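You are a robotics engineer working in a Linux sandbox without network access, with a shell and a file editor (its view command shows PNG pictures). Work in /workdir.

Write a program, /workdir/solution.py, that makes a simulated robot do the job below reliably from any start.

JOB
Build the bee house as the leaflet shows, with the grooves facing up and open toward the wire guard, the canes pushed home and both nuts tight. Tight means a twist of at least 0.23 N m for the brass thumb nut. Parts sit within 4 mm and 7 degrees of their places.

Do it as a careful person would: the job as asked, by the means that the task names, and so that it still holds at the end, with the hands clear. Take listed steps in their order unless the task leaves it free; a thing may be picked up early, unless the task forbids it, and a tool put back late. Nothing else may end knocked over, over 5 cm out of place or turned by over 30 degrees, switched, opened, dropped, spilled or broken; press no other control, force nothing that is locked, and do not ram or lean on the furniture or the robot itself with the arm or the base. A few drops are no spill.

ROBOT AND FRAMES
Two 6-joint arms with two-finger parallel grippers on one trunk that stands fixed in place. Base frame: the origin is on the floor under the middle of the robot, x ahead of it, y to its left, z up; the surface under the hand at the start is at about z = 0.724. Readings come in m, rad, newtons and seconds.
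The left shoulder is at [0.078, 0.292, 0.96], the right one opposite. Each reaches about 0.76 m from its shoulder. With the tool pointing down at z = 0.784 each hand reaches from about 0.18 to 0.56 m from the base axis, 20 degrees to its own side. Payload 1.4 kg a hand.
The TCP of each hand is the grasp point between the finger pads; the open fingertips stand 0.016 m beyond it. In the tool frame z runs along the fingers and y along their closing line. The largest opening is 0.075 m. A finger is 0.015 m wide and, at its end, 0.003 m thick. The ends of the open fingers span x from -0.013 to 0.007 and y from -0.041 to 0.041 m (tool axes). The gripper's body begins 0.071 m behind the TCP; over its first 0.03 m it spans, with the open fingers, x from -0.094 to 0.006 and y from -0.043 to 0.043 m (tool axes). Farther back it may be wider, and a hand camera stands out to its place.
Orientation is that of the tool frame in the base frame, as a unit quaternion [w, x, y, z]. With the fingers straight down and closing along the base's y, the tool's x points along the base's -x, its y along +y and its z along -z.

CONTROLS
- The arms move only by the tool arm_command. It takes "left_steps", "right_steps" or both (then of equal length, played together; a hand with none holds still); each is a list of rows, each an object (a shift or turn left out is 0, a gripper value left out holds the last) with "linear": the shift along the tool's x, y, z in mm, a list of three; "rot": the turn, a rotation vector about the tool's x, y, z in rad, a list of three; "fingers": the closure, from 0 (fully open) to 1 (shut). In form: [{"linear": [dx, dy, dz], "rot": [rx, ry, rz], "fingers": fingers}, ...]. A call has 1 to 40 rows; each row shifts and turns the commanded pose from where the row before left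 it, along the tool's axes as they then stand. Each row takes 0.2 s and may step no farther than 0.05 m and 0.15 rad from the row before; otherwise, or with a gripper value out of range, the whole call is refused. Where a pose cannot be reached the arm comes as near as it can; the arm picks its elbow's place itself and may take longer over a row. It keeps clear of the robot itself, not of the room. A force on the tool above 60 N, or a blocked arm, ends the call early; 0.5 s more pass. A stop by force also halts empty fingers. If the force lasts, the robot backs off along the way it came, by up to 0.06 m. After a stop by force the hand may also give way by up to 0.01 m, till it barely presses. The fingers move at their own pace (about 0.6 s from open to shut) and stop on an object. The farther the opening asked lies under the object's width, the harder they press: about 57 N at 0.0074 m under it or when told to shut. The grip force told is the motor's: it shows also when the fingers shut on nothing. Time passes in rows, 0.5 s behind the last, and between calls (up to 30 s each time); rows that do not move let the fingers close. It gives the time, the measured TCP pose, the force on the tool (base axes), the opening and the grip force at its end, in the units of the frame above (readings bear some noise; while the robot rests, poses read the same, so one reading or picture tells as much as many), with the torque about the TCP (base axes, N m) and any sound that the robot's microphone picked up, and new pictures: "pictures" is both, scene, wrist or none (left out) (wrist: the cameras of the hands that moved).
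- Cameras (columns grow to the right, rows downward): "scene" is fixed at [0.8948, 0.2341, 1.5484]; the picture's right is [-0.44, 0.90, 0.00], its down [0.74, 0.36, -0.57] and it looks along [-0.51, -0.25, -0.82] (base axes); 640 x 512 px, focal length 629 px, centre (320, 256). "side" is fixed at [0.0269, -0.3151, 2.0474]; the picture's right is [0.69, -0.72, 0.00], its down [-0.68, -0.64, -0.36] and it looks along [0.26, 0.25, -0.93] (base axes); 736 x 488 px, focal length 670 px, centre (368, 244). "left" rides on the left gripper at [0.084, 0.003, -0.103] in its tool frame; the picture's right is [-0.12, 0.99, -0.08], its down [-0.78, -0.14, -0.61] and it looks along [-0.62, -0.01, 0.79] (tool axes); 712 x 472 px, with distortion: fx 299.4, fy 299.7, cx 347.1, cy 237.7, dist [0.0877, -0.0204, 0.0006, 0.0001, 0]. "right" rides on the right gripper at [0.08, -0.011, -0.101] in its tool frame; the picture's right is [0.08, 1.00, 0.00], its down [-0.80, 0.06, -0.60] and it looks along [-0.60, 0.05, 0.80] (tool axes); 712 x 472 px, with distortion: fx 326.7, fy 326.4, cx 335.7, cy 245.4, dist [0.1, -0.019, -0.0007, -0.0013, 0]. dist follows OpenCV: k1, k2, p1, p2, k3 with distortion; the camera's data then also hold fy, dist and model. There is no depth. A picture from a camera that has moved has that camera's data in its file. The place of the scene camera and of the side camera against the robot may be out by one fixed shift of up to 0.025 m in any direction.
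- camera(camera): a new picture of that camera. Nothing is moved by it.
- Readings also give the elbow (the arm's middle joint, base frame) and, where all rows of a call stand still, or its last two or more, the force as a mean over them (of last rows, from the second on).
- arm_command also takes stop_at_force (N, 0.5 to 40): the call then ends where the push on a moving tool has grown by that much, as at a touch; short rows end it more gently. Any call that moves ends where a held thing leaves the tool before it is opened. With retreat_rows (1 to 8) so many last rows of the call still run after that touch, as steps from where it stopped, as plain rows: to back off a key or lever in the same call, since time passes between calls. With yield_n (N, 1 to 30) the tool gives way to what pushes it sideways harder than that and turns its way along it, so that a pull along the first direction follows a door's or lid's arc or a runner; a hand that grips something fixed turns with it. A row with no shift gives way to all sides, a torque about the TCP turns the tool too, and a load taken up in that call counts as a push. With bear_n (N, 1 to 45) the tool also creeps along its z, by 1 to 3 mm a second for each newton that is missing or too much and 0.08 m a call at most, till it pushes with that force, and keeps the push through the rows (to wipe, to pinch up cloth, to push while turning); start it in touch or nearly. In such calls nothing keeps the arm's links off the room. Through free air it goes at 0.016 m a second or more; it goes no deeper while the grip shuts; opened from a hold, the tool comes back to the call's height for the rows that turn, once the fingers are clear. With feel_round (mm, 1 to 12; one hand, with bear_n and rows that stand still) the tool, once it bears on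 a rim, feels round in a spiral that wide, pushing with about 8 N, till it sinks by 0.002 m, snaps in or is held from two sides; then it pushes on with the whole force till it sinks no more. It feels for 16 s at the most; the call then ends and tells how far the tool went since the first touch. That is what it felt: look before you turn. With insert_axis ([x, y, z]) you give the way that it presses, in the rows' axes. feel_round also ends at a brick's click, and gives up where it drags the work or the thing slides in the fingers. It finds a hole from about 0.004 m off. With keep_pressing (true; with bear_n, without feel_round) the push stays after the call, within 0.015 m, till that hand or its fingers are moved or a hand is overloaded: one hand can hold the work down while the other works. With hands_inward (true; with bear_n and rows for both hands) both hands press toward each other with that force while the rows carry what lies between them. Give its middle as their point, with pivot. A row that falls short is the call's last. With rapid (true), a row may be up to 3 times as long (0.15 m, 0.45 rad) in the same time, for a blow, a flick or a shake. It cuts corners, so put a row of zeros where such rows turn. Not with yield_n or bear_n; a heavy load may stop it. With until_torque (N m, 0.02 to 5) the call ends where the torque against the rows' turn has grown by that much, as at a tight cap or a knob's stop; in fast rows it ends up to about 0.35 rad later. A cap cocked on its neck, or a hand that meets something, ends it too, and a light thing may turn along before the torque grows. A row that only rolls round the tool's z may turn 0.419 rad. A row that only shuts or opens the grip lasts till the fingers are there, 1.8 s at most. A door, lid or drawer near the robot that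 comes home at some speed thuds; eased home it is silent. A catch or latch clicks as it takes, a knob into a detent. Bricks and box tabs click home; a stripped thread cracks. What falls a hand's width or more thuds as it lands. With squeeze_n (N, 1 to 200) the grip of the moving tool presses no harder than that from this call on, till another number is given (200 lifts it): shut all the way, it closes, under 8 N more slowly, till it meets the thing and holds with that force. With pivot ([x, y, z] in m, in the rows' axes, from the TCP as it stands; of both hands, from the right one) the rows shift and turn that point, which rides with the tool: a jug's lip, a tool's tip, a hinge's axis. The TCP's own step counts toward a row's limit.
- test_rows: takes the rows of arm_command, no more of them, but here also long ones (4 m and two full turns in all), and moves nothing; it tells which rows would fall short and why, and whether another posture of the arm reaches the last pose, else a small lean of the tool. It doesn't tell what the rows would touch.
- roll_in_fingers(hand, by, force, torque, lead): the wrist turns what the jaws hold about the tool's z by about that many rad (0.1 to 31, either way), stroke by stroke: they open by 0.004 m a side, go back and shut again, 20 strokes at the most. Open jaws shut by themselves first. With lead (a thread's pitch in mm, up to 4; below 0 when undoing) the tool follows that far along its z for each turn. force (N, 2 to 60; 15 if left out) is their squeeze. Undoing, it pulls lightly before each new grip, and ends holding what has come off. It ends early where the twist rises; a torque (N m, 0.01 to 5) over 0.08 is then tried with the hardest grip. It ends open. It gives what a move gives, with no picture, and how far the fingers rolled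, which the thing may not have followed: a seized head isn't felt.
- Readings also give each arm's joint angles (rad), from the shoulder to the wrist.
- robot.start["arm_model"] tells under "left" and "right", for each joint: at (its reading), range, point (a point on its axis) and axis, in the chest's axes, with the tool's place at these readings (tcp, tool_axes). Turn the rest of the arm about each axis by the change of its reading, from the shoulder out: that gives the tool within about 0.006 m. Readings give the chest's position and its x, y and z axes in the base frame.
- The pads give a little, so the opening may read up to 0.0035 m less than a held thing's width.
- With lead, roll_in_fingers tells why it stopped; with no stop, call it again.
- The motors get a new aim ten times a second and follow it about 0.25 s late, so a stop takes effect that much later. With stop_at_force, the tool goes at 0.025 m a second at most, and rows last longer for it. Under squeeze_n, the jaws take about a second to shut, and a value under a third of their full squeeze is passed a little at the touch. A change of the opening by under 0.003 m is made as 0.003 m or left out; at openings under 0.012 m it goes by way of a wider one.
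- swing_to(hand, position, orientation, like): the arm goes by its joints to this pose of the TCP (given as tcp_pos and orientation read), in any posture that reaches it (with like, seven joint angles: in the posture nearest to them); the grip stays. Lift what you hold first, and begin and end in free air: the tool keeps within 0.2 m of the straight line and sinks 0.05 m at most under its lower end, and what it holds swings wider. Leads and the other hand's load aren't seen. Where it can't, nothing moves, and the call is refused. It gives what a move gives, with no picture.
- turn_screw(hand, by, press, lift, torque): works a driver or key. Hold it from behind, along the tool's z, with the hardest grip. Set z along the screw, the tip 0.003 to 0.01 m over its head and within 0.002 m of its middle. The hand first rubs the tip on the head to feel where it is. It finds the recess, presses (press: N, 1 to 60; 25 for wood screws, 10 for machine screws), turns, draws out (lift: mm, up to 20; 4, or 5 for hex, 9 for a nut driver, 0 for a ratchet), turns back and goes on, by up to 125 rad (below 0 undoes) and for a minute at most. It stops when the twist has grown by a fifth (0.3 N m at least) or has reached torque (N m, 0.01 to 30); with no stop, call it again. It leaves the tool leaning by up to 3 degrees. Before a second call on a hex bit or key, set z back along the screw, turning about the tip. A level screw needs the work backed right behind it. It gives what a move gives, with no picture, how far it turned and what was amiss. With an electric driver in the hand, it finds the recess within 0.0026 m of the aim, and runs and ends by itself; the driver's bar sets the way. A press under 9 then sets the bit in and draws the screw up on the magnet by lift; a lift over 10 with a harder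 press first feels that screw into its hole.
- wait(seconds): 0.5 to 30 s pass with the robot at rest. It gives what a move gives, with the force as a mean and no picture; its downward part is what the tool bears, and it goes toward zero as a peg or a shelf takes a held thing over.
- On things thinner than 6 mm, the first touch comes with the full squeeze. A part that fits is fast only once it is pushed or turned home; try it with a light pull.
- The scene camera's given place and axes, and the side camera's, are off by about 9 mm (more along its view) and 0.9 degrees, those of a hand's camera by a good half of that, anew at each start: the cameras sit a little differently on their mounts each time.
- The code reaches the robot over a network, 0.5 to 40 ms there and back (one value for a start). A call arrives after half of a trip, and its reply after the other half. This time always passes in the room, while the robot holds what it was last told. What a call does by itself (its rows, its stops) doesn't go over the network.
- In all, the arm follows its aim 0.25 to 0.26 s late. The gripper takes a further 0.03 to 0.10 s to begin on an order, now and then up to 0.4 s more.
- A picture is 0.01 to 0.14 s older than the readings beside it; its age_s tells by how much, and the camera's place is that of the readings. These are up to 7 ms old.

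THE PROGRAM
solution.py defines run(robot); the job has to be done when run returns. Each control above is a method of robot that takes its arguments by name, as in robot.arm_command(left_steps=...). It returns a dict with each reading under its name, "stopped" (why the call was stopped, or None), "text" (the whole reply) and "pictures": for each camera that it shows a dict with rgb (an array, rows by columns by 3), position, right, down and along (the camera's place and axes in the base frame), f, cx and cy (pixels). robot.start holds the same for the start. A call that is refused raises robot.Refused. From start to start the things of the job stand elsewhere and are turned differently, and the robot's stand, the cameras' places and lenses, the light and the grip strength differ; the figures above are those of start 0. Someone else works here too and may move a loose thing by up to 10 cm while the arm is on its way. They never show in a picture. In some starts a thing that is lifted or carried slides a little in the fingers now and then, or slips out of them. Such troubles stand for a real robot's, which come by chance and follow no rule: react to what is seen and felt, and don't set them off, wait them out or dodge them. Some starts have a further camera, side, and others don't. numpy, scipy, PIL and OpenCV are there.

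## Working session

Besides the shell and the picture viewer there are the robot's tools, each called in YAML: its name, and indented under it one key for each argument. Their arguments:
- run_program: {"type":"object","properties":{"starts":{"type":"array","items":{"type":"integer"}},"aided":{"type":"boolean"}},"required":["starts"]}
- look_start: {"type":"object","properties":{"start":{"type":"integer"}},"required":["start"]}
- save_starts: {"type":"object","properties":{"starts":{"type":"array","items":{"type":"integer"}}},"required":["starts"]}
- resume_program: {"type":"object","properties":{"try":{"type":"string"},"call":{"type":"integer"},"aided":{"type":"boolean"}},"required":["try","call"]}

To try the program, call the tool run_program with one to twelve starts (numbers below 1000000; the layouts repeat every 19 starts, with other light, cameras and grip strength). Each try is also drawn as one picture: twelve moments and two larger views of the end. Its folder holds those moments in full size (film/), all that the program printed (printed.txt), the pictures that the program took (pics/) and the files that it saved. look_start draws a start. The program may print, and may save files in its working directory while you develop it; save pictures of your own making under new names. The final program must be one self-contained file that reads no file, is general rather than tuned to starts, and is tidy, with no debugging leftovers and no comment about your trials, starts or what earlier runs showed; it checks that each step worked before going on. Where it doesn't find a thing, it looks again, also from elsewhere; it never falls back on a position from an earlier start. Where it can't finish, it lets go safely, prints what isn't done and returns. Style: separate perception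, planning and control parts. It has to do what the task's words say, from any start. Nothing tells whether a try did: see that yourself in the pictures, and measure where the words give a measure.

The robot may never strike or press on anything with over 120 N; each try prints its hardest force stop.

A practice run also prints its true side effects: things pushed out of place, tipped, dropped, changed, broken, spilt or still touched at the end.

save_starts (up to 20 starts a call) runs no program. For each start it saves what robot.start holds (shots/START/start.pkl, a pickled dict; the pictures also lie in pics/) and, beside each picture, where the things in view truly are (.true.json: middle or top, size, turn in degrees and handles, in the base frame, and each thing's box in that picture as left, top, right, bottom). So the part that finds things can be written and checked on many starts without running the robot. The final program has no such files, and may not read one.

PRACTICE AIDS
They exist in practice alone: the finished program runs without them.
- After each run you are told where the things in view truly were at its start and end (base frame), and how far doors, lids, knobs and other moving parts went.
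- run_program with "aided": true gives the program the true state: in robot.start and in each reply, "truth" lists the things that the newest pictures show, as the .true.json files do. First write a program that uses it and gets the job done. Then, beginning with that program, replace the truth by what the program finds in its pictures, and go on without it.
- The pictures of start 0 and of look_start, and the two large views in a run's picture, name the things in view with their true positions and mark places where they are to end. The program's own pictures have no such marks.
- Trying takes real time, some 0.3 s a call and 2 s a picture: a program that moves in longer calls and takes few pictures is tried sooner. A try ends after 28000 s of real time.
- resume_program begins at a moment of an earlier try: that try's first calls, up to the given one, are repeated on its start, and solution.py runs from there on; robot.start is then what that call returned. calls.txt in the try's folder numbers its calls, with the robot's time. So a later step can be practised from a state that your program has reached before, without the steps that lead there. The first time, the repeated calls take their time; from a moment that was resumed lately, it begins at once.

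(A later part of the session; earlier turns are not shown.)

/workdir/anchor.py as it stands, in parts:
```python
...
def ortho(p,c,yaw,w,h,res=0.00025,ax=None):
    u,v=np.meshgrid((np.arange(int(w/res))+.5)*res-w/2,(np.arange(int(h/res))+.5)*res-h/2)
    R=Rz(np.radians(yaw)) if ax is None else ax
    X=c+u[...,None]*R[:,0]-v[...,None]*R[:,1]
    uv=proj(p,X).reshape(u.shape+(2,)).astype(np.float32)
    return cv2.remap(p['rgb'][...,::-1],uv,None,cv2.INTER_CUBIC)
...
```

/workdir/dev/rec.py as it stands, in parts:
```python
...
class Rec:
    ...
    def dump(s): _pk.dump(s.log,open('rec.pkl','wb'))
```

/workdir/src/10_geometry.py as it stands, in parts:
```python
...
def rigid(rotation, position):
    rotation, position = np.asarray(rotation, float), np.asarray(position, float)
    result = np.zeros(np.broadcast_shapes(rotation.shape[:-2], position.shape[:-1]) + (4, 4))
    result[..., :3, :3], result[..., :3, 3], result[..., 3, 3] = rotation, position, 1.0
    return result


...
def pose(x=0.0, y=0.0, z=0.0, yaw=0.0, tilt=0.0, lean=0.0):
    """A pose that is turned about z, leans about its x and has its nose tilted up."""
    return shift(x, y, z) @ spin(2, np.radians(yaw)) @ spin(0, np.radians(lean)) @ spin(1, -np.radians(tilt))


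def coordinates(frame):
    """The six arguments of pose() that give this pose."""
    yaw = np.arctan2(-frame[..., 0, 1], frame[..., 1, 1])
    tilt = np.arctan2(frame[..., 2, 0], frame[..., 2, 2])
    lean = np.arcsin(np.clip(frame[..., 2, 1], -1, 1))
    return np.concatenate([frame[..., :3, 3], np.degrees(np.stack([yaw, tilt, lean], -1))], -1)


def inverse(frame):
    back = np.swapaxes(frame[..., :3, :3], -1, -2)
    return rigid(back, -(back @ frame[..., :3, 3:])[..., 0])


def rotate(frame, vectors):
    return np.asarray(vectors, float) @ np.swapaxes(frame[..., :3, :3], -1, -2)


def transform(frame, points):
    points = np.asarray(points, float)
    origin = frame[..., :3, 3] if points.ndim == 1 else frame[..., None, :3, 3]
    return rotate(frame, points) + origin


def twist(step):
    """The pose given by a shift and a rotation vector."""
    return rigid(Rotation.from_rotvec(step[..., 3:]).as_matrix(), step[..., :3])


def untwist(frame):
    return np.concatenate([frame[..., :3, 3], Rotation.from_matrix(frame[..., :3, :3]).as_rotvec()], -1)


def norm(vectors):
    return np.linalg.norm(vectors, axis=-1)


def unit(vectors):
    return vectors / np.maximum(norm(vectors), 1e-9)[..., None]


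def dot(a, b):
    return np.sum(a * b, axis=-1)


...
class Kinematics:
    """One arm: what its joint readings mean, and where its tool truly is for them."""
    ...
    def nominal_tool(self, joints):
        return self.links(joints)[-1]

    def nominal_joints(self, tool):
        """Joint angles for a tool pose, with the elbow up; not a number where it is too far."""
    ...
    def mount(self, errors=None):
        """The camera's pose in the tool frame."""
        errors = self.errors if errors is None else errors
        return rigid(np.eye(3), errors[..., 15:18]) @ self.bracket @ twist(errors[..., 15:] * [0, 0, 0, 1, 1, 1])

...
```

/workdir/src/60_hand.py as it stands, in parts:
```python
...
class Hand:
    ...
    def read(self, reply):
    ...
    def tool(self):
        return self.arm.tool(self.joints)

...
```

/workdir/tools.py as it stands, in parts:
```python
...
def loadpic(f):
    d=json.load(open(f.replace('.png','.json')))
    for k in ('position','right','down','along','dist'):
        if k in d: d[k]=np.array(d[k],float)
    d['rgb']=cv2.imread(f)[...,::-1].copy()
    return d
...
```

View /workdir/tmp/a.png

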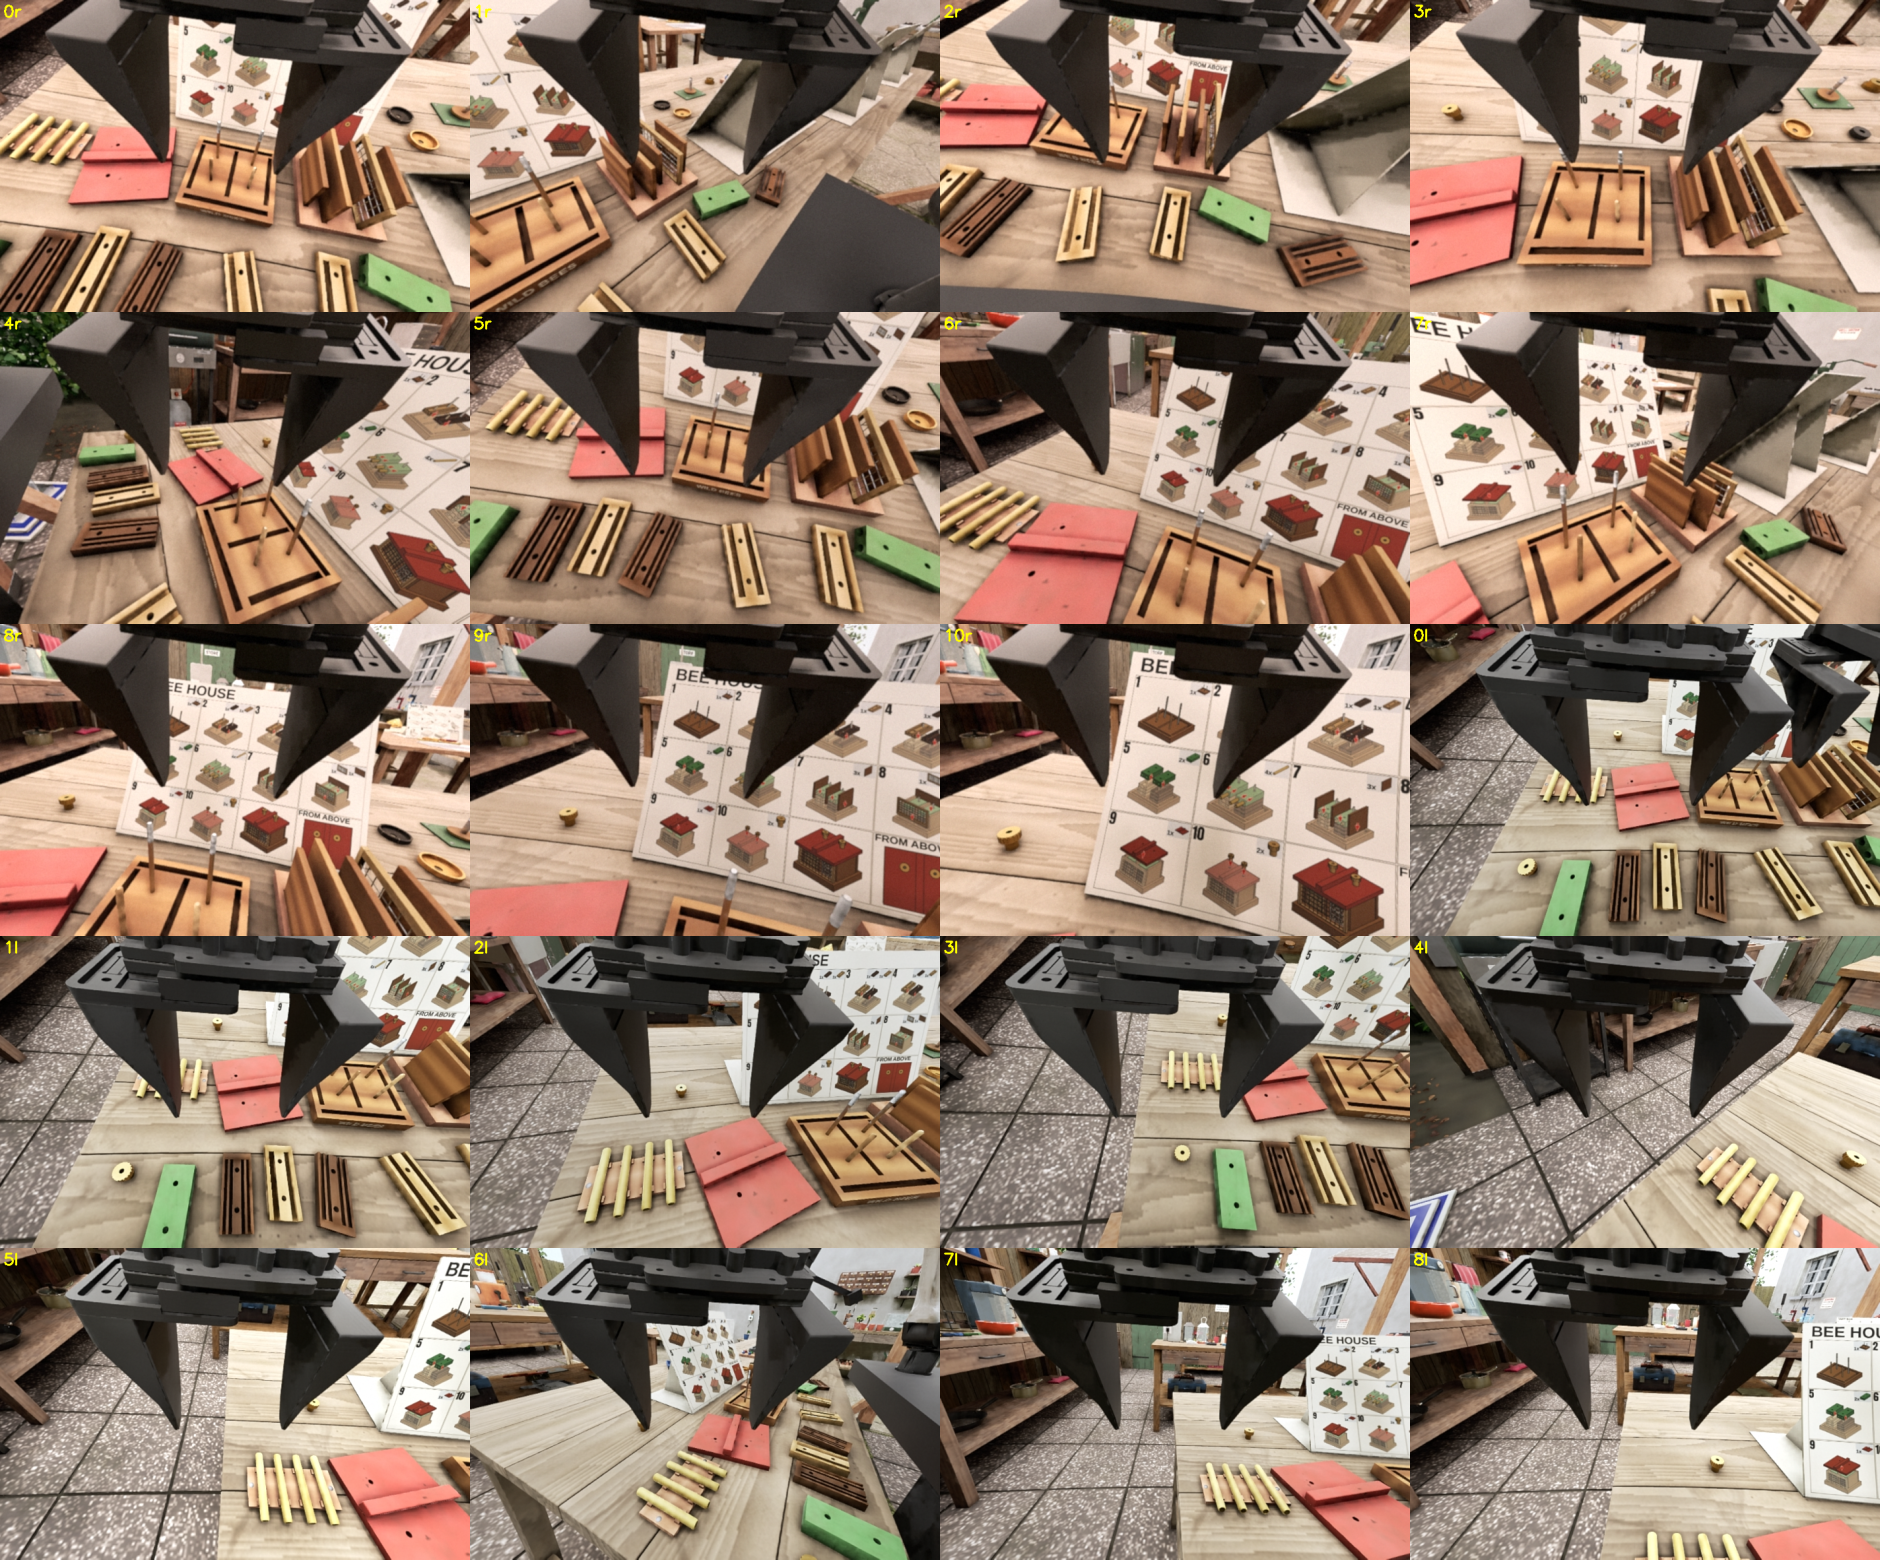

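```bash
cd /workdir; cat > src/20_shapes.py <<'E'


# =============================================================================
# Shapes: the parts of the kit and the gripper
# =============================================================================

CORNERS = np.array(list(itertools.product((0, 1), repeat=3)))
FACES = [(0, 1, 3, 2), (4, 6, 7, 5), (0, 4, 5, 1), (2, 3, 7, 6), (0, 2, 6, 4), (1, 5, 7, 3)]


def corners(low, high):
    return np.where(CORNERS, high, low).astype(float)


def face_planes(solids):
    """The outward planes of solids that are given by their eight corners."""
    faces = solids[..., FACES, :]
    normal = unit(np.cross(faces[..., 2, :] - faces[..., 0, :], faces[..., 3, :] - faces[..., 1, :]))
    middle = faces.mean(-2)
    normal *= np.sign(dot(normal, middle - solids.mean(-2, keepdims=True)))[..., None]
    return np.concatenate([normal, -dot(normal, middle)[..., None]], -1)


class Shape:
    """What a part looks like and where it is solid, in a frame under its middle with x toward its back.

    Each edge sample has a point, a tangent, the normals of the faces that meet there, the direction
    of its darker side, a radius if it is the outline of a round bar, its length and a weight.
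    """

    EDGE = np.dtype([(name, float, 3) for name in ("point", "tangent", "face", "other", "dark")]
                    + [(name, float) for name in ("radius", "length", "weight")])

    def __init__(self, name, level, symmetry=1):
        self.name, self.level, self.symmetry = name, level, symmetry
        self.edges = np.zeros(0, self.EDGE)
        self.boxes = np.zeros((0, 2, 3))
        self.solids = np.zeros((0, 8, 3))

    def add(self, points, **fields):
        edges = np.zeros(len(points), self.EDGE)
        edges["point"] = points
        for name, value in fields.items():
            edges[name] = value
        self.edges = np.concatenate([self.edges, edges])

    def line(self, start, end, face=0.0, other=0.0, dark=0.0, radius=0.0, weight=1.0):
        start, end = np.array(start, float), np.array(end, float)
        length = norm(end - start)
        count = int(np.ceil(length / 3.7))
        points = start + np.outer((np.arange(count) + 0.5) / count, end - start)
        self.add(points, tangent=unit(end - start), face=face, other=other, dark=dark, radius=radius,
                 length=length / count, weight=weight)

    def ring(self, centre, radius, face, hole=True, weight=1.0):
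        angles = np.linspace(0, 2 * np.pi, 16, endpoint=False)
        across = np.roll(face, 1)
        outward = np.outer(np.cos(angles), across) + np.outer(np.sin(angles), np.cross(face, across))
        self.add(centre + radius * outward, tangent=np.cross(face, outward), face=face,
                 other=0.0 if hole else outward, dark=-outward * hole, length=radius * np.pi / 8, weight=weight)

    def pit(self, x0, x1, y0, y1, z, open_front=False):
        self.line((x0, y0, z), (x1, y0, z), Z, dark=Y)
        self.line((x0, y1, z), (x1, y1, z), Z, dark=-Y)
        self.line((x1, y0, z), (x1, y1, z), Z, dark=-X)
        if not open_front:
            self.line((x0, y0, z), (x0, y1, z), Z, dark=X)

    def bulk(self, low, high, round_axes=0.0):
        middle, half = np.add(low, high) / 2, np.subtract(high, low) / 2 * (1 - 0.3 * np.asarray(round_axes))
        self.boxes = np.concatenate([self.boxes, [[low, high]]])
        self.solids = np.concatenate([self.solids, [corners(middle - half, middle + half)]])

    def box(self, low, high, foot=0.4):
        self.bulk(low, high)
        points = corners(low, high)
        for i, j in itertools.combinations(range(8), 2):
            shared = np.flatnonzero(CORNERS[i] == CORNERS[j])
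            weight = foot if CORNERS[j, 2] == 0 else 1.0
            if len(shared) == 2 and weight:
                face, other = (np.eye(3)[axis] * (2 * CORNERS[i, axis] - 1) for axis in shared)
                self.line(points[i], points[j], face, other, weight=weight)

    def bar(self, start, end, radius, weight=1.0):
        across = 1 - np.abs(unit(np.subtract(end, start)))
        self.bulk(start - radius * across, end + radius * across, across)
        for side in (-1, 1):
            self.line(start, end, radius=side * radius, weight=weight)

    @cached_property
    def bounds(self):
        return np.array([self.boxes[:, 0].min(0), self.boxes[:, 1].max(0)])


def floor_shape(D):
    shape = Shape("floor", D['fh'])
    h=D['fh']
    shape.box((D['fx0'], -D['fy'], 0), (D['fx1'], D['fy'], h))
    for y in (-D['sy'], 0, D['sy']):
        shape.pit(-D['sl'], D['sl'], y - D['sw'], y + D['sw'], h)
    for x in (D['gx'], D['bx']):
        shape.pit(x - D['sw'], x + D['sw'], -D['ll'], D['ll'], h)
    for y in (-D['ry'], D['ry']):
        shape.bar((-D['rx'], y, h), (-D['rx'], y, D['dh']), D['dr'])
        shape.bar((D['rx'], y, h), (D['rx'], y, D['rh']), D['rr'])
    return shape


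def layer_shape(D, name, height, grooves=(), end=0):
    shape = Shape(name, height)
    shape.box((-D['tl'], -D['tw'], 0), (D['tl'], D['tw'], height))
    for x in (-D['hx'], D['hx']):
        shape.ring((x, 0, height), D['hr'], Z)
    for (inner, outer), side in itertools.product(grooves, (-1, 1)):
        shape.pit(-D['tl'], end, *sorted((side * inner, side * outer)), height, open_front=True)
    if not grooves:
        for y in (-D['by'], D['by']):
            shape.ring((-D['tl'], y, D['bz']), D['br'], -X)
    return shape


def wall_shape(D, name, length):
    shape = Shape(name, D['wh'], 2)
    shape.box((-length, -D['wt'], 0), (length, D['wt'], D['wh']), foot=1.0)
    return shape


def cane_shape(D):
    shape = Shape("cane", D['cr'], 2)
    shape.bar((-D['cl'], 0, D['cr']), (D['cl'], 0, D['cr']), D['cr'])
    for end in (-1, 1):
        shape.ring((end * D['cl'], 0, D['cr']), D['cr'], end * X, hole=False)
        shape.ring((end * D['cl'], 0, D['cr']), D['ci'], end * X)
    return shape


def roof_shape(D):
    shape = Shape("roof", D['oh'])
    shape.box((D['ox0'], -D['oy'], 0), (D['ox1'], D['oy'], D['oh']))
    shape.box((D['ix0'], -D['iy'], D['oh']), (D['ix1'], D['iy'], D['ih']))
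    for y in (-D['ry'], D['ry']):
        shape.ring((25, y, D['oh']), D['or'], Z)
    return shape


def nut_shape(D):
    shape = Shape("nut", D['nh'], 0)
    shape.bar((0, 0, 0), (0, 0, D['ns']), D['nr0'])
    shape.bar((0, 0, D['ns']), (0, 0, D['nh']), D['nr1'])
    shape.ring((0, 0, D['nh']), D['nr2'], Z, hole=False)
    shape.ring((0, 0, D['nh']), D['nr3'], Z)
    shape.ring((0, 0, D['ns']), D['nr1'], -Z, hole=False)
    shape.ring((0, 0, 0), D['nr0'], -Z, hole=False)
    return shape


def rack_shape(D):
    shape = Shape("wall rack", D['kh'], 2)
    shape.box((-D['kx'], -D['ky'], 0), (D['kx'], D['ky'], D['kh']))
    return shape


def cradle_shape(D):
    shape = Shape("cane rack", D['ah'], 2)
    shape.box((-D['ax'], -D['ay'], 0), (D['ax'], D['ay'], D['ah']))
    return shape

DIM=dict(fh=24,fx0=-78,fx1=71,fy=83,sy=69.5,sl=50.5,sw=4.5,gx=-64.5,bx=59,ll=74,ry=34.75,rx=25,dh=100,dr=3,rh=126,rr=3,tl=50,tw=22.5,hx=25,hr=3.5,by=11,bz=12,br=6.5,th=16,bh=24,
 p0=8,p1=17,pe=40,d0=6.2,d1=10.7,d2=14.2,d3=18.7,de=41,wh=90,wt=4,ws=50,wl=73,cr=6,cl=50,ci=4,oh=10,ox0=-84,ox1=69,oy=82.5,ix0=-78,ix1=63,iy=8,ih=24,nh=24,ns=13,nr0=7,nr1=12,nr2=11.5,nr3=3,kh=20,kx=82,ky=68,ah=5,ax=30,ay=70)
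DIM['or']=3.5
def shapes(D):
    return dict(floor=floor_shape(D),pale=layer_shape(D,'pale tray',D['th'],[(D['p0'],D['p1'])],D['pe']),dark=layer_shape(D,'dark tray',D['th'],[(D['d0'],D['d1']),(D['d2'],D['d3'])],D['de']),
      block=layer_shape(D,'cane block',D['bh']),short=wall_shape(D,'short wall',D['ws']),long=wall_shape(D,'long wall',D['wl']),cane=cane_shape(D),roof=roof_shape(D),nut=nut_shape(D),rack=rack_shape(D),cradle=cradle_shape(D))


def gripper_solids(width):
    """The fingers and the body of the gripper in the tool frame, as they hide things from its camera."""
    sections = [(16, -4, 7, 3), (-16, -13, 7, 7), (-52, -40, 6, 27), (-72, -55, 6, 27)]
    rims = [[(x, thickness * side, z) for x in (far, near) for side in (0, 1)] for z, far, near, thickness in sections]
    finger = np.array([lower + upper for lower, upper in itertools.pairwise(rims)], float) + width / 2 * Y
    return np.concatenate([finger, finger * [1, -1, 1], [corners((-94, -45, -130), (6, 45, -64))]])


class Part:
    """A thing in the room: its shape and its pose as last seen."""

    def __init__(self, shape, frame):
        self.shape, self.pose = shape, frame

    @property
    def solids(self):
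        return transform(self.pose, self.shape.solids)
E
cat > src/30_perception.py <<'E'


# =============================================================================
# Perception: pictures, edge fitting and searching
# =============================================================================

def camera_pose(picture):
    axes = np.column_stack([picture["right"], picture["down"], picture["along"]])
    return rigid(Rotation.from_matrix(axes).as_matrix(), 1000 * np.asarray(picture["position"]))


def sample(image, pixels):
    pixels = pixels.astype(np.float32)
    flat = pixels.reshape(len(pixels), -1, 2)
    return cv2.remap(image, flat, None, cv2.INTER_LINEAR).reshape(pixels.shape[:-1] + image.shape[2:])


def blocked(solids, eye, points, margin):
    """Which points lie behind one of the solids, grown by the margin."""
    hidden = np.zeros(len(points), bool)
    for planes in face_planes(solids):
        start = planes[:, :3] @ eye + planes[:, 3] - margin
        end = points @ planes[:, :3].T + planes[:, 3] - margin
        if ((start > 0) & (end.min(0, initial=1.0) > 0)).any():
            continue
        with np.errstate(divide="ignore", invalid="ignore"):
            crossing = start / (start - end)
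        enter = np.where(start > 0, np.where(end < 0, crossing, 2.0), 0.0).max(1)
        leave = np.where((start <= 0) & (end > 0), crossing, 1.0).min(1)
        hidden |= enter < leave
    return hidden


class View:
    """A picture of a wrist camera, with the pose of the camera and the gripper in front of it."""

    def __init__(self, picture, arm, joints, width):
        self.rgb, self.arm, self.joints, self.width = np.asarray(picture["rgb"], np.uint8), arm, joints, width
        self.focal = picture["f"]
        self.matrix = np.array([[self.focal, 0, picture["cx"]], [0, picture.get("fy", self.focal), picture["cy"]],
                                [0, 0, 1.0]])
        self.distortion = np.array(picture.get("dist", np.zeros(5)), float)
        self.pose = arm.tool(joints) @ arm.mount()
        self.bracket = inverse(arm.nominal_tool(joints)) @ camera_pose(picture)

    @property
    def eye(self):
        return self.pose[:3, 3]

    @property
    def gripper(self):
        return transform(self.pose @ inverse(self.arm.mount()), gripper_solids(self.width))

    def project(self, points):
        """Pixels of points; those that the camera cannot see land outside the picture."""
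        local = transform(inverse(self.pose), points)
        depth = np.maximum(local[..., 2], 1.0)
        x, y = local[..., 0] / depth, local[..., 1] / depth
        k1, k2, p1, p2, k3 = self.distortion
        square = x * x + y * y
        bounded = np.minimum(square, 2.5)
        radial = 1 + bounded * (k1 + bounded * (k2 + bounded * k3))
        bent = np.stack([x * radial + 2 * p1 * x * y + p2 * (square + 2 * x * x),
                         y * radial + 2 * p2 * x * y + p1 * (square + 2 * y * y)], -1)
        pixels = bent * np.diag(self.matrix)[:2] + self.matrix[:2, 2]
        return np.where(((local[..., 2] > 20) & (square < 2.5))[..., None], pixels, -100.0)

    def inside(self, pixels, border=3):
        return ((pixels > border) & (pixels < np.array(self.rgb.shape[1::-1]) - 1 - border)).all(-1)

    def rays(self, pixels):
        """Directions of pixels in the camera's frame, with a depth of one."""
        flat = cv2.undistortPointsIter(np.reshape(pixels, (-1, 1, 2)).astype(float), self.matrix, self.distortion,
                                       None, None, (cv2.TERM_CRITERIA_COUNT, 12, 0))
        return np.column_stack([flat[:, 0], np.ones(len(flat))])

    @cached_property
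    def colours(self):
        """Brightness and two colour differences, lightly smoothed."""
        mix = np.float32([[0.3, 0.5, 0.2], [0.9, -0.9, 0], [0.45, 0.45, -0.9]])
        return cv2.GaussianBlur(self.rgb.astype(np.float32) @ mix.T, (0, 0), 0.6)

    @cached_property
    def clear(self):
        """Mask of the pixels that the gripper leaves free."""
        mask = np.ones(self.rgb.shape[:2], np.uint8)
        rows, columns = np.mgrid[:mask.shape[0]:4, :mask.shape[1]:4]
        far = transform(self.pose, 1000 * self.rays(np.stack([columns, rows], -1)))
        free = ~blocked(self.gripper, self.eye, far, 3.0)
        return cv2.resize(free.reshape(rows.shape).astype(np.uint8), mask.shape[::-1], interpolation=cv2.INTER_NEAREST)


def visible_edges(part, view, solids):
    """The edge samples of a part that a view shows, moved into the base frame."""
    edges = part.shape.edges.copy()
    edges["point"] = transform(part.pose, edges["point"])
    for name in ("tangent", "face", "other", "dark"):
        edges[name] = rotate(part.pose, edges[name])
    sight = unit(view.eye - edges["point"])
    edges["point"] += edges["radius"][:, None] * unit(np.cross(edges["tangent"], sight))
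    facing = np.maximum(dot(edges["face"], sight), dot(edges["other"], sight))
    shown = (facing > np.where(edges["dark"].any(1), 0.17, 0.02)) | (edges["radius"] != 0)
    shown &= (np.abs(dot(edges["tangent"], sight)) < 0.985) & view.inside(view.project(edges["point"]))
    edges = edges[shown]
    for hiders, margin in ((part.solids, -0.2), (view.gripper, 1.5), (solids, 0.7)):
        edges = edges[~blocked(hiders, view.eye, edges["point"], margin)]
    return edges


def match_edges(edges, view, reach):
    """For each edge sample the picture's best edge within reach (px): its pixel, offset, trust and share."""
    pixels = view.project(edges["point"])
    along = (view.project(edges["point"] + 0.1 * edges["tangent"]) - pixels) * 10
    share = edges["weight"] * np.minimum(1.0, norm(along) * edges["length"] / 3)
    along = unit(along)
    across = along[:, ::-1] * [1, -1]
    polarity = np.sign(dot(view.project(edges["point"] + 0.1 * edges["dark"]) - pixels, across))
    offsets = np.arange(-reach - 1.5, reach + 1.6, 0.5)
    grid = pixels[:, None, None] + offsets[:, None, None] * across[:, None, None] \
        + np.array([-1.0, 0, 1])[:, None] * along[:, None, None]
    patch = sample(view.colours, grid)
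    profile = patch.mean(2)
    slope = (profile[:, 3:] - profile[:, :-3]) / 1.5
    drift = norm(patch[:, :, 2] - patch[:, :, 0]) / 2
    strength = norm(slope) * (slope[..., 0] * polarity[:, None] <= 0)
    offsets = (offsets[3:] + offsets[:-3])[1:-1] / 2
    before, peak, after = strength[:, :-2], strength[:, 1:-1], strength[:, 2:]
    contrast = np.maximum(peak - drift[:, 2:-3], 0) / (profile[:, 2:-3, 0] + 40)
    trust = (peak >= before) * (peak > after) * contrast ** 2 / (contrast ** 2 + 0.025 ** 2)
    best = np.arange(len(edges)), np.argmax(trust * contrast ** 0.3 * np.exp(-(offsets / reach) ** 2), 1)
    bend = np.minimum(before[best] - 2 * peak[best] + after[best], -1e-6)
    offset = offsets[best[1]] + np.clip(0.25 * (before[best] - after[best]) / bend, -0.25, 0.25)
    return pixels + offset[:, None] * across, offset, trust[best], share


class Fit:
    """Moves parts, and cameras too, until the parts' edges lie on the edges in the pictures.

    `spreads` tells for each part or view that may move how far off it may be (mm and degrees, in
    its own frame); `others` are the parts that may hide them.
    """

    def __init__(self, parts, views, others, spreads, reaches=(5, 4, 3, 2, 2, 1.5)):
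        self.parts, self.views, self.others = parts, views, others
        self.free = list(spreads)
        self.priors = [item.pose for item in self.free]
        self.stiffness = np.concatenate([np.r_[s[:3], np.radians(s[3:])] for s in spreads.values()]) ** -2.0
        for reach in reaches:
            self.improve(reach)

    def block(self, item):
        index = self.free.index(item)
        return slice(6 * index, 6 * index + 6)

    def improve(self, reach):
        rows, errors, weights = [np.zeros((0, len(self.stiffness)))], [[]], [[]]
        self.seen = dict.fromkeys(self.parts, 0.0)
        self.found = dict.fromkeys(self.parts, 0.0)
        for part in self.parts:
            solids = np.concatenate([np.zeros((0, 8, 3))] + [p.solids for p in self.others if p is not part])
            for view in self.views:
                edges = visible_edges(part, view, solids)
                if not len(edges):
                    continue
                pixels, offset, trust, share = match_edges(edges, view, reach)
                sight = edges["point"] - view.eye
                normal = unit(np.cross(rotate(view.pose, view.rays(pixels)), edges["tangent"]))
                normal *= (view.focal / dot(sight, view.pose[:3, 2]))[:, None]
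                row = np.zeros((len(edges), len(self.stiffness)))
                for item, sign in ((part, 1), (view, -1)):
                    if item in self.free:
                        back = inverse(item.pose)
                        local = rotate(back, normal)
                        row[:, self.block(item)] = sign * np.c_[local, np.cross(transform(back, edges["point"]), local)]
                rows.append(row), errors.append(dot(normal, sight)), weights.append(trust * share)
                self.seen[part] += share.sum()
                self.found[part] += np.sum(share * trust * np.exp(-(offset / 1.2) ** 4))
        rows, errors, weights = np.concatenate(rows), np.concatenate(errors), np.concatenate(weights)
        moved = np.concatenate([untwist(inverse(prior) @ item.pose) for prior, item in zip(self.priors, self.free)])
        step = np.zeros(len(moved))
        for scale in reach * np.array([1.0, 0.6, 0.4, 0.3]):
            weighted = rows.T * (weights / (1 + ((errors + rows @ step) / scale) ** 2) ** 2 / max(scale, 0.8) ** 2)
            self.covariance = np.linalg.inv(weighted @ rows + np.diag(self.stiffness))
            step = -self.covariance @ (weighted @ errors + self.stiffness * moved)
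        for item in self.free:
            item.pose = item.pose @ twist(step[self.block(item)])

    def quality(self, part):
        """The share of the part's visible edges that the pictures confirm."""
        return self.found[part] / (self.seen[part] + 5.0)
E
cat > dev/lib.py <<'E'
import glob,os,sys,pickle,json,time
for _f in sorted(glob.glob('/workdir/src/*.py')): exec(compile(open(_f).read(),_f,'exec'))
import tools
np.set_printoptions(precision=2,suppress=True,linewidth=200)
def overlay(view,parts,others=None,scale=2,crop=True,match=False):
    im=cv2.resize(view.rgb[...,::-1],None,fx=scale,fy=scale,interpolation=cv2.INTER_CUBIC);allp=[]
    for p in parts:
        so=np.concatenate([np.zeros((0,8,3))]+[o.solids for o in (others if others is not None else parts) if o is not p])
        e=visible_edges(p,view,so)
        if not len(e): continue
        uv=(view.project(e['point'])+.5)*scale-.5;allp.append(uv)
        px,off,tr,sh=match_edges(e,view,1.5)
        for u,o,t in zip(uv,off,tr): cv2.circle(im,tuple(int(round(a*8)) for a in u),9,(255,0,0) if abs(o)<1 and t>.4 else (0,0,255),-1,cv2.LINE_AA,3)
    if crop and allp:
        a=np.concatenate(allp);lo=np.maximum(a.min(0)-40,0).astype(int);hi=(a.max(0)+40).astype(int);im=im[lo[1]:hi[1],lo[0]:hi[0]]
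    return im[::-1,::-1].copy()
def pack(ims,width=1900,out='tmp/a.png'):
    rows=[[]];w=0
    for i in ims:
        if w+i.shape[1]>width and rows[-1]: rows.append([]);w=0
        rows[-1].append(i);w+=i.shape[1]+4
    M=np.zeros((sum(max(i.shape[0] for i in r)+4 for r in rows),max(sum(i.shape[1]+4 for i in r) for r in rows),3),np.uint8);y=0
    for r in rows:
        x=0
        for i in r: M[y:y+i.shape[0],x:x+i.shape[1]]=i;x+=i.shape[1]+4
        y+=max(i.shape[0] for i in r)+4
    cv2.imwrite(out,M)
def truth(s):
    things={}
    for f in glob.glob(f'/workdir/shots/{s}/pics/*.true.json'):
        for t in json.load(open(f))['things']: things[(t['name'],tuple(t['centre']))]=t
    return list(things.values())
E
cat > tmp/d0.py <<'E'
exec(open('dev/lib.py').read())
P=pickle.load(open('tmp/true_005_start0.pkl','rb'))
K={s:Kinematics(s) for s in ('left','right')}
K['left'].errors[15:18]=(-5.2,2.9,1.2);K['right'].errors[15:18]=(7.2,-4.9,-.1)
V=[]
for p in P:
    e=p['e'];s=e['side'];r=e['r']
    T=rigid(Rotation.from_quat(r[s+'_orientation'],scalar_first=True).as_matrix(),1000*np.array(r[s+'_tcp_pos']))
    K[s].bracket=inverse(T)@camera_pose(p['read'])
    v=View(p,K[s],K[s].nominal_joints(T),75);v.pose=camera_pose(p);v.cnt=p['cnt'];V.append(v)
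E
cat > tmp/d1.py <<'E'
exec(open('tmp/d0.py').read())
from anchor import ortho
def grid(im,w,h,res,step=0.01):
    im=im.copy()
    for k in range(-20,21):
        x=int(round((k*step+w/2)/res));y=int(round((h/2-k*step)/res))
        if 0<=x<im.shape[1]: cv2.line(im,(x,0),(x,12),(255,0,0),1)
        if 0<=y<im.shape[0]: cv2.line(im,(0,y),(12,y),(255,0,0),1)
        if k%5==0: cv2.putText(im,str(k*10),(x-8,24),0,0.4,(255,0,0),1);cv2.putText(im,str(k*10),(14,y+4),0,0.4,(255,0,0),1)
    return im
o=[ortho(P[i],np.array([0.45,0.25,z]),-90,0.45,0.4,0.0005) for i,z in ((48,0.734),(49,0.746))]
pack([grid(i,.45,.4,.0005) for i in o])
E
./py tmp/d1.py
```

```text
(no output)
```

View /workdir/tmp/a.png

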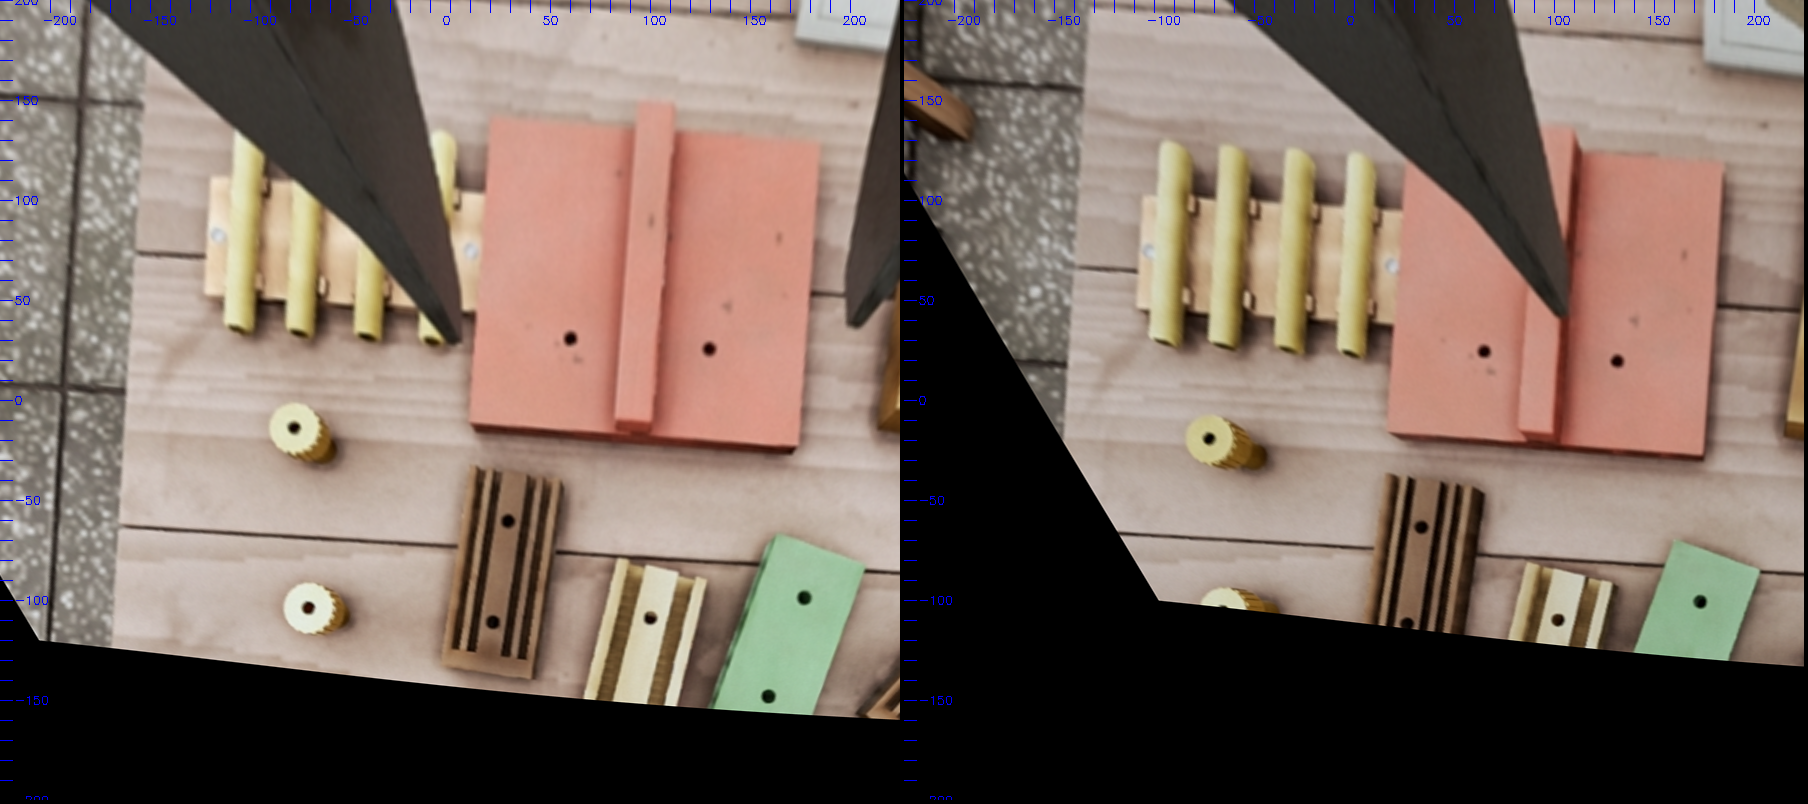

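```bash
cd /workdir; cat > tmp/d2.py <<'E'
exec(open('tmp/d0.py').read())
Z0=724.
items=[('floor',pose(503.5,-59.5,Z0,-8)),('roof',pose(503.4,153.7,Z0,176)),('nut',pose(428,318,Z0)),('nut',pose(344,315,Z0)),('rack',pose(493,-252,Z0,-3)),('cradle',pose(528,305,Z0,-3)),
 ('short',pose(490,-308,Z0+6,-3)),('long',pose(494.5,-224,Z0+6,-3))]
key={'pale nest tray':'pale','dark nest tray':'dark','cane block':'block','bamboo cane':'cane','short wall':'short','long wall':'long'}
for t in truth(0):
    if t['name'] in key:
        c=1000*np.array(t['centre']);k=key[t['name']]
        items.append((k,pose(c[0],c[1],Z0+(6 if k in('cane','short','long') else 0),t['yaw']+(0 if 'wall' in t['name'] else 90))))
D=dict(DIM);S=shapes(D)
parts=[Part(S[k],T) for k,T in items]
good=[v for v in V if v.cnt>45]
def near(p,n=14):
    vs=[v for i,v in enumerate(V) if v.cnt>45 and v.inside(v.project(transform(p.pose,[0,0,15.])),20) and not (i>33 and abs(p.pose[1,3]+282)<5)]
    return sorted(vs,key=lambda v:norm(v.eye-p.pose[:3,3]))[:n]
for rep in range(5):
    rows=[];err=[];W=[];names=list(D);kk=len(names)
    S=shapes(D);Sd=[shapes({**D,n:D[n]+1e-4*(1 if n in('fx0','ox0','ix0') else -1)}) for n in names]
    for i,((k,_),p) in enumerate(zip(items,parts)): p.shape=S[k]
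    for i,((k,_),p) in enumerate(zip(items,parts)):
        vs=near(p)
        f=Fit([p],vs,parts,{p:np.array([5,5,.3 if k not in('cane','short','long') else 2,.1,.1,3])},(8,5,3,2) if rep==0 else (2,))
        if rep==4: print(k,coordinates(p.pose),round(f.quality(p),2))
        so=np.concatenate([o.solids for o in parts if o is not p])
        p.shape.edges['length']+=0;tag=p.shape.edges['weight'].copy();p.shape.edges['weight']+=np.arange(len(tag))*1e-9
        for v in vs:
            e=visible_edges(p,v,so)
            if not len(e): continue
            idx=np.round((e['weight']-np.round(e['weight'],2))*1e9).astype(int)
            px,off,tr,sh=match_edges(e,v,[8,5,3,2,2][rep])
            sight=e['point']-v.eye;n=unit(np.cross(rotate(v.pose,v.rays(px)),e['tangent']));n*=(v.focal/dot(sight,v.pose[:3,2]))[:,None]
            R=np.zeros((len(e),kk+6*len(parts)));side=unit(np.cross(e['tangent'],-sight))
            for j,nm in enumerate(names):
                e2=Sd[j][k].edges
                if len(e2)!=len(tag): continue
                sg=1e-4*(1 if nm in('fx0','ox0','ix0') else -1)
                R[:,j]=dot(n,rotate(p.pose,(e2['point']-p.shape.edges['point'])[idx])+side*(e2['radius']-p.shape.edges['radius'])[idx,None])/sg
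            b=inverse(p.pose);l=rotate(b,n);R[:,kk+6*i:kk+6*i+6]=np.c_[l,np.cross(transform(b,e['point']),l)]
            rows.append(R);err.append(dot(n,sight));W.append(tr*sh)
        p.shape.edges['weight']=tag
    R=np.concatenate(rows);e=np.concatenate(err);W=np.concatenate(W)
    pr=np.r_[np.full(kk,1/4.**2),np.concatenate([np.array([5,5,.01 if k not in('cane','short','long') else 2,.002,.002,.05])**-2. for k,_ in items])]
    for nm in ('wh','cr'): pr[names.index(nm)]=1e4 if nm=='wh' else pr[0]
    x=np.zeros(len(pr))
    for sc in np.array([2,1,.7,.5,.5])*[3,2,1.5,1,1][rep]:
        w=W/(1+((e+R@x)/sc)**2)**2;C=np.linalg.inv((R.T*w)@R+np.diag(pr));x=-C@((R.T*w)@e)
    for j,nm in enumerate(names): D[nm]+=x[j]
    for i,p in enumerate(parts): p.pose=p.pose@twist(x[kk+6*i:kk+6*i+6])
print(' '.join(f'{n}={D[n]:.2f}' for n in names))
pickle.dump((D,[(k,p.pose) for (k,_),p in zip(items,parts)]),open('tmp/dims.pkl','wb'))
pack([overlay(V[20],parts[:1],parts),overlay(V[24],parts[:1],parts),overlay(V[62],parts[2:4],parts),overlay(V[71],[p for (k,_),p in zip(items,parts) if k=='block' and p.pose[1,3]>0],parts,3),overlay(V[55],parts[1:2],parts),overlay(V[57],[p for (k,_),p in zip(items,parts) if k in('cane','cradle')],parts),overlay(V[12],[p for (k,_),p in zip(items,parts) if k in('short','long','rack')],parts)])
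E
time ./py tmp/d2.py
```

```text
floor [503.57 -59.83 725.48  -8.34   0.06   0.  ] 0.88
roof [501.92 153.13 725.26 175.85  -0.06  -0.05] 0.79
nut [428.86 318.54 725.66   0.07  -0.03  -0.09] 0.78
nut [343.72 311.9  725.66   4.    -0.05  -0.02] 0.79
rack [ 492.77 -253.    723.85   -3.47    0.01   -0.1 ] 0.88
cradle [531.16 304.29 724.51  -3.41   0.34   0.05] 0.77
short [ 489.44 -308.8   729.24   -3.47    0.07    0.11] 0.83
long [ 494.5  -224.67  729.31   -3.5     0.1     0.21] 0.86
pale [315.95 155.72 723.85 166.28  -0.     0.16] 0.87
pale [ 326.62 -199.6   723.58    0.8     0.1     0.11] 0.89
pale [ 288.79 -282.65  723.41  165.78   -0.21    0.15] 0.9
dark [362.82 223.31 723.99 171.45   0.05   0.05] 0.89
dark [ 292.73 -372.85  723.74  -21.62    0.08    0.25] 0.87
dark [314.73  -6.41 723.77 137.49  -0.09   0.18] 0.85
block [ 320.81 -112.36  723.69 -179.83    0.      0.01] 0.92
block [325.38  85.15 723.9  -19.98   0.03   0.06] 0.92
cane [533.25 351.41 729.98  -3.4   -0.16  -0.  ] 0.69
cane [531.44 321.17 729.83  -3.41  -0.2   -0.  ] 0.75
cane [529.55 287.45 729.84  -3.48  -0.15   0.  ] 0.75
cane [527.63 255.51 729.7   -3.48  -0.05   0.01] 0.73
short [ 496.13 -197.07  729.27   -3.51    0.07   -0.02] 0.83
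long [ 491.14 -280.8   729.24   -3.45    0.07    0.12] 0.87
short [ 492.84 -252.78  729.28   -3.47    0.09    0.13] 0.84
fh=24.18 fx0=-77.95 fx1=70.88 fy=83.00 sy=69.05 sl=50.28 sw=4.29 gx=-64.00 bx=57.98 ll=73.32 ry=34.53 rx=25.04 dh=100.00 dr=2.90 rh=126.00 rr=2.73 tl=49.88 tw=22.44 hx=24.99 hr=3.41 by=13.09 bz=9.58 br=8.97 th=15.93 bh=23.87 p0=8.17 p1=16.88 pe=40.13 d0=6.17 d1=10.85 d2=14.17 d3=18.84 de=40.63 wh=90.00 wt=3.85 ws=49.53 wl=72.73 cr=6.07 cl=49.46 ci=3.96 oh=10.53 ox0=-81.85 ox1=70.14 oy=82.04 ix0=-81.37 ix1=69.32 iy=8.60 ih=24.93 nh=24.57 ns=13.96 nr0=7.96 nr1=11.79 nr2=11.68 nr3=2.94 kh=19.79 kx=81.96 ky=67.94 ah=5.24 ax=29.89 ay=69.92 or=3.40
real	0m18.576s
user	0m19.902s
sys	0m0.806s
```

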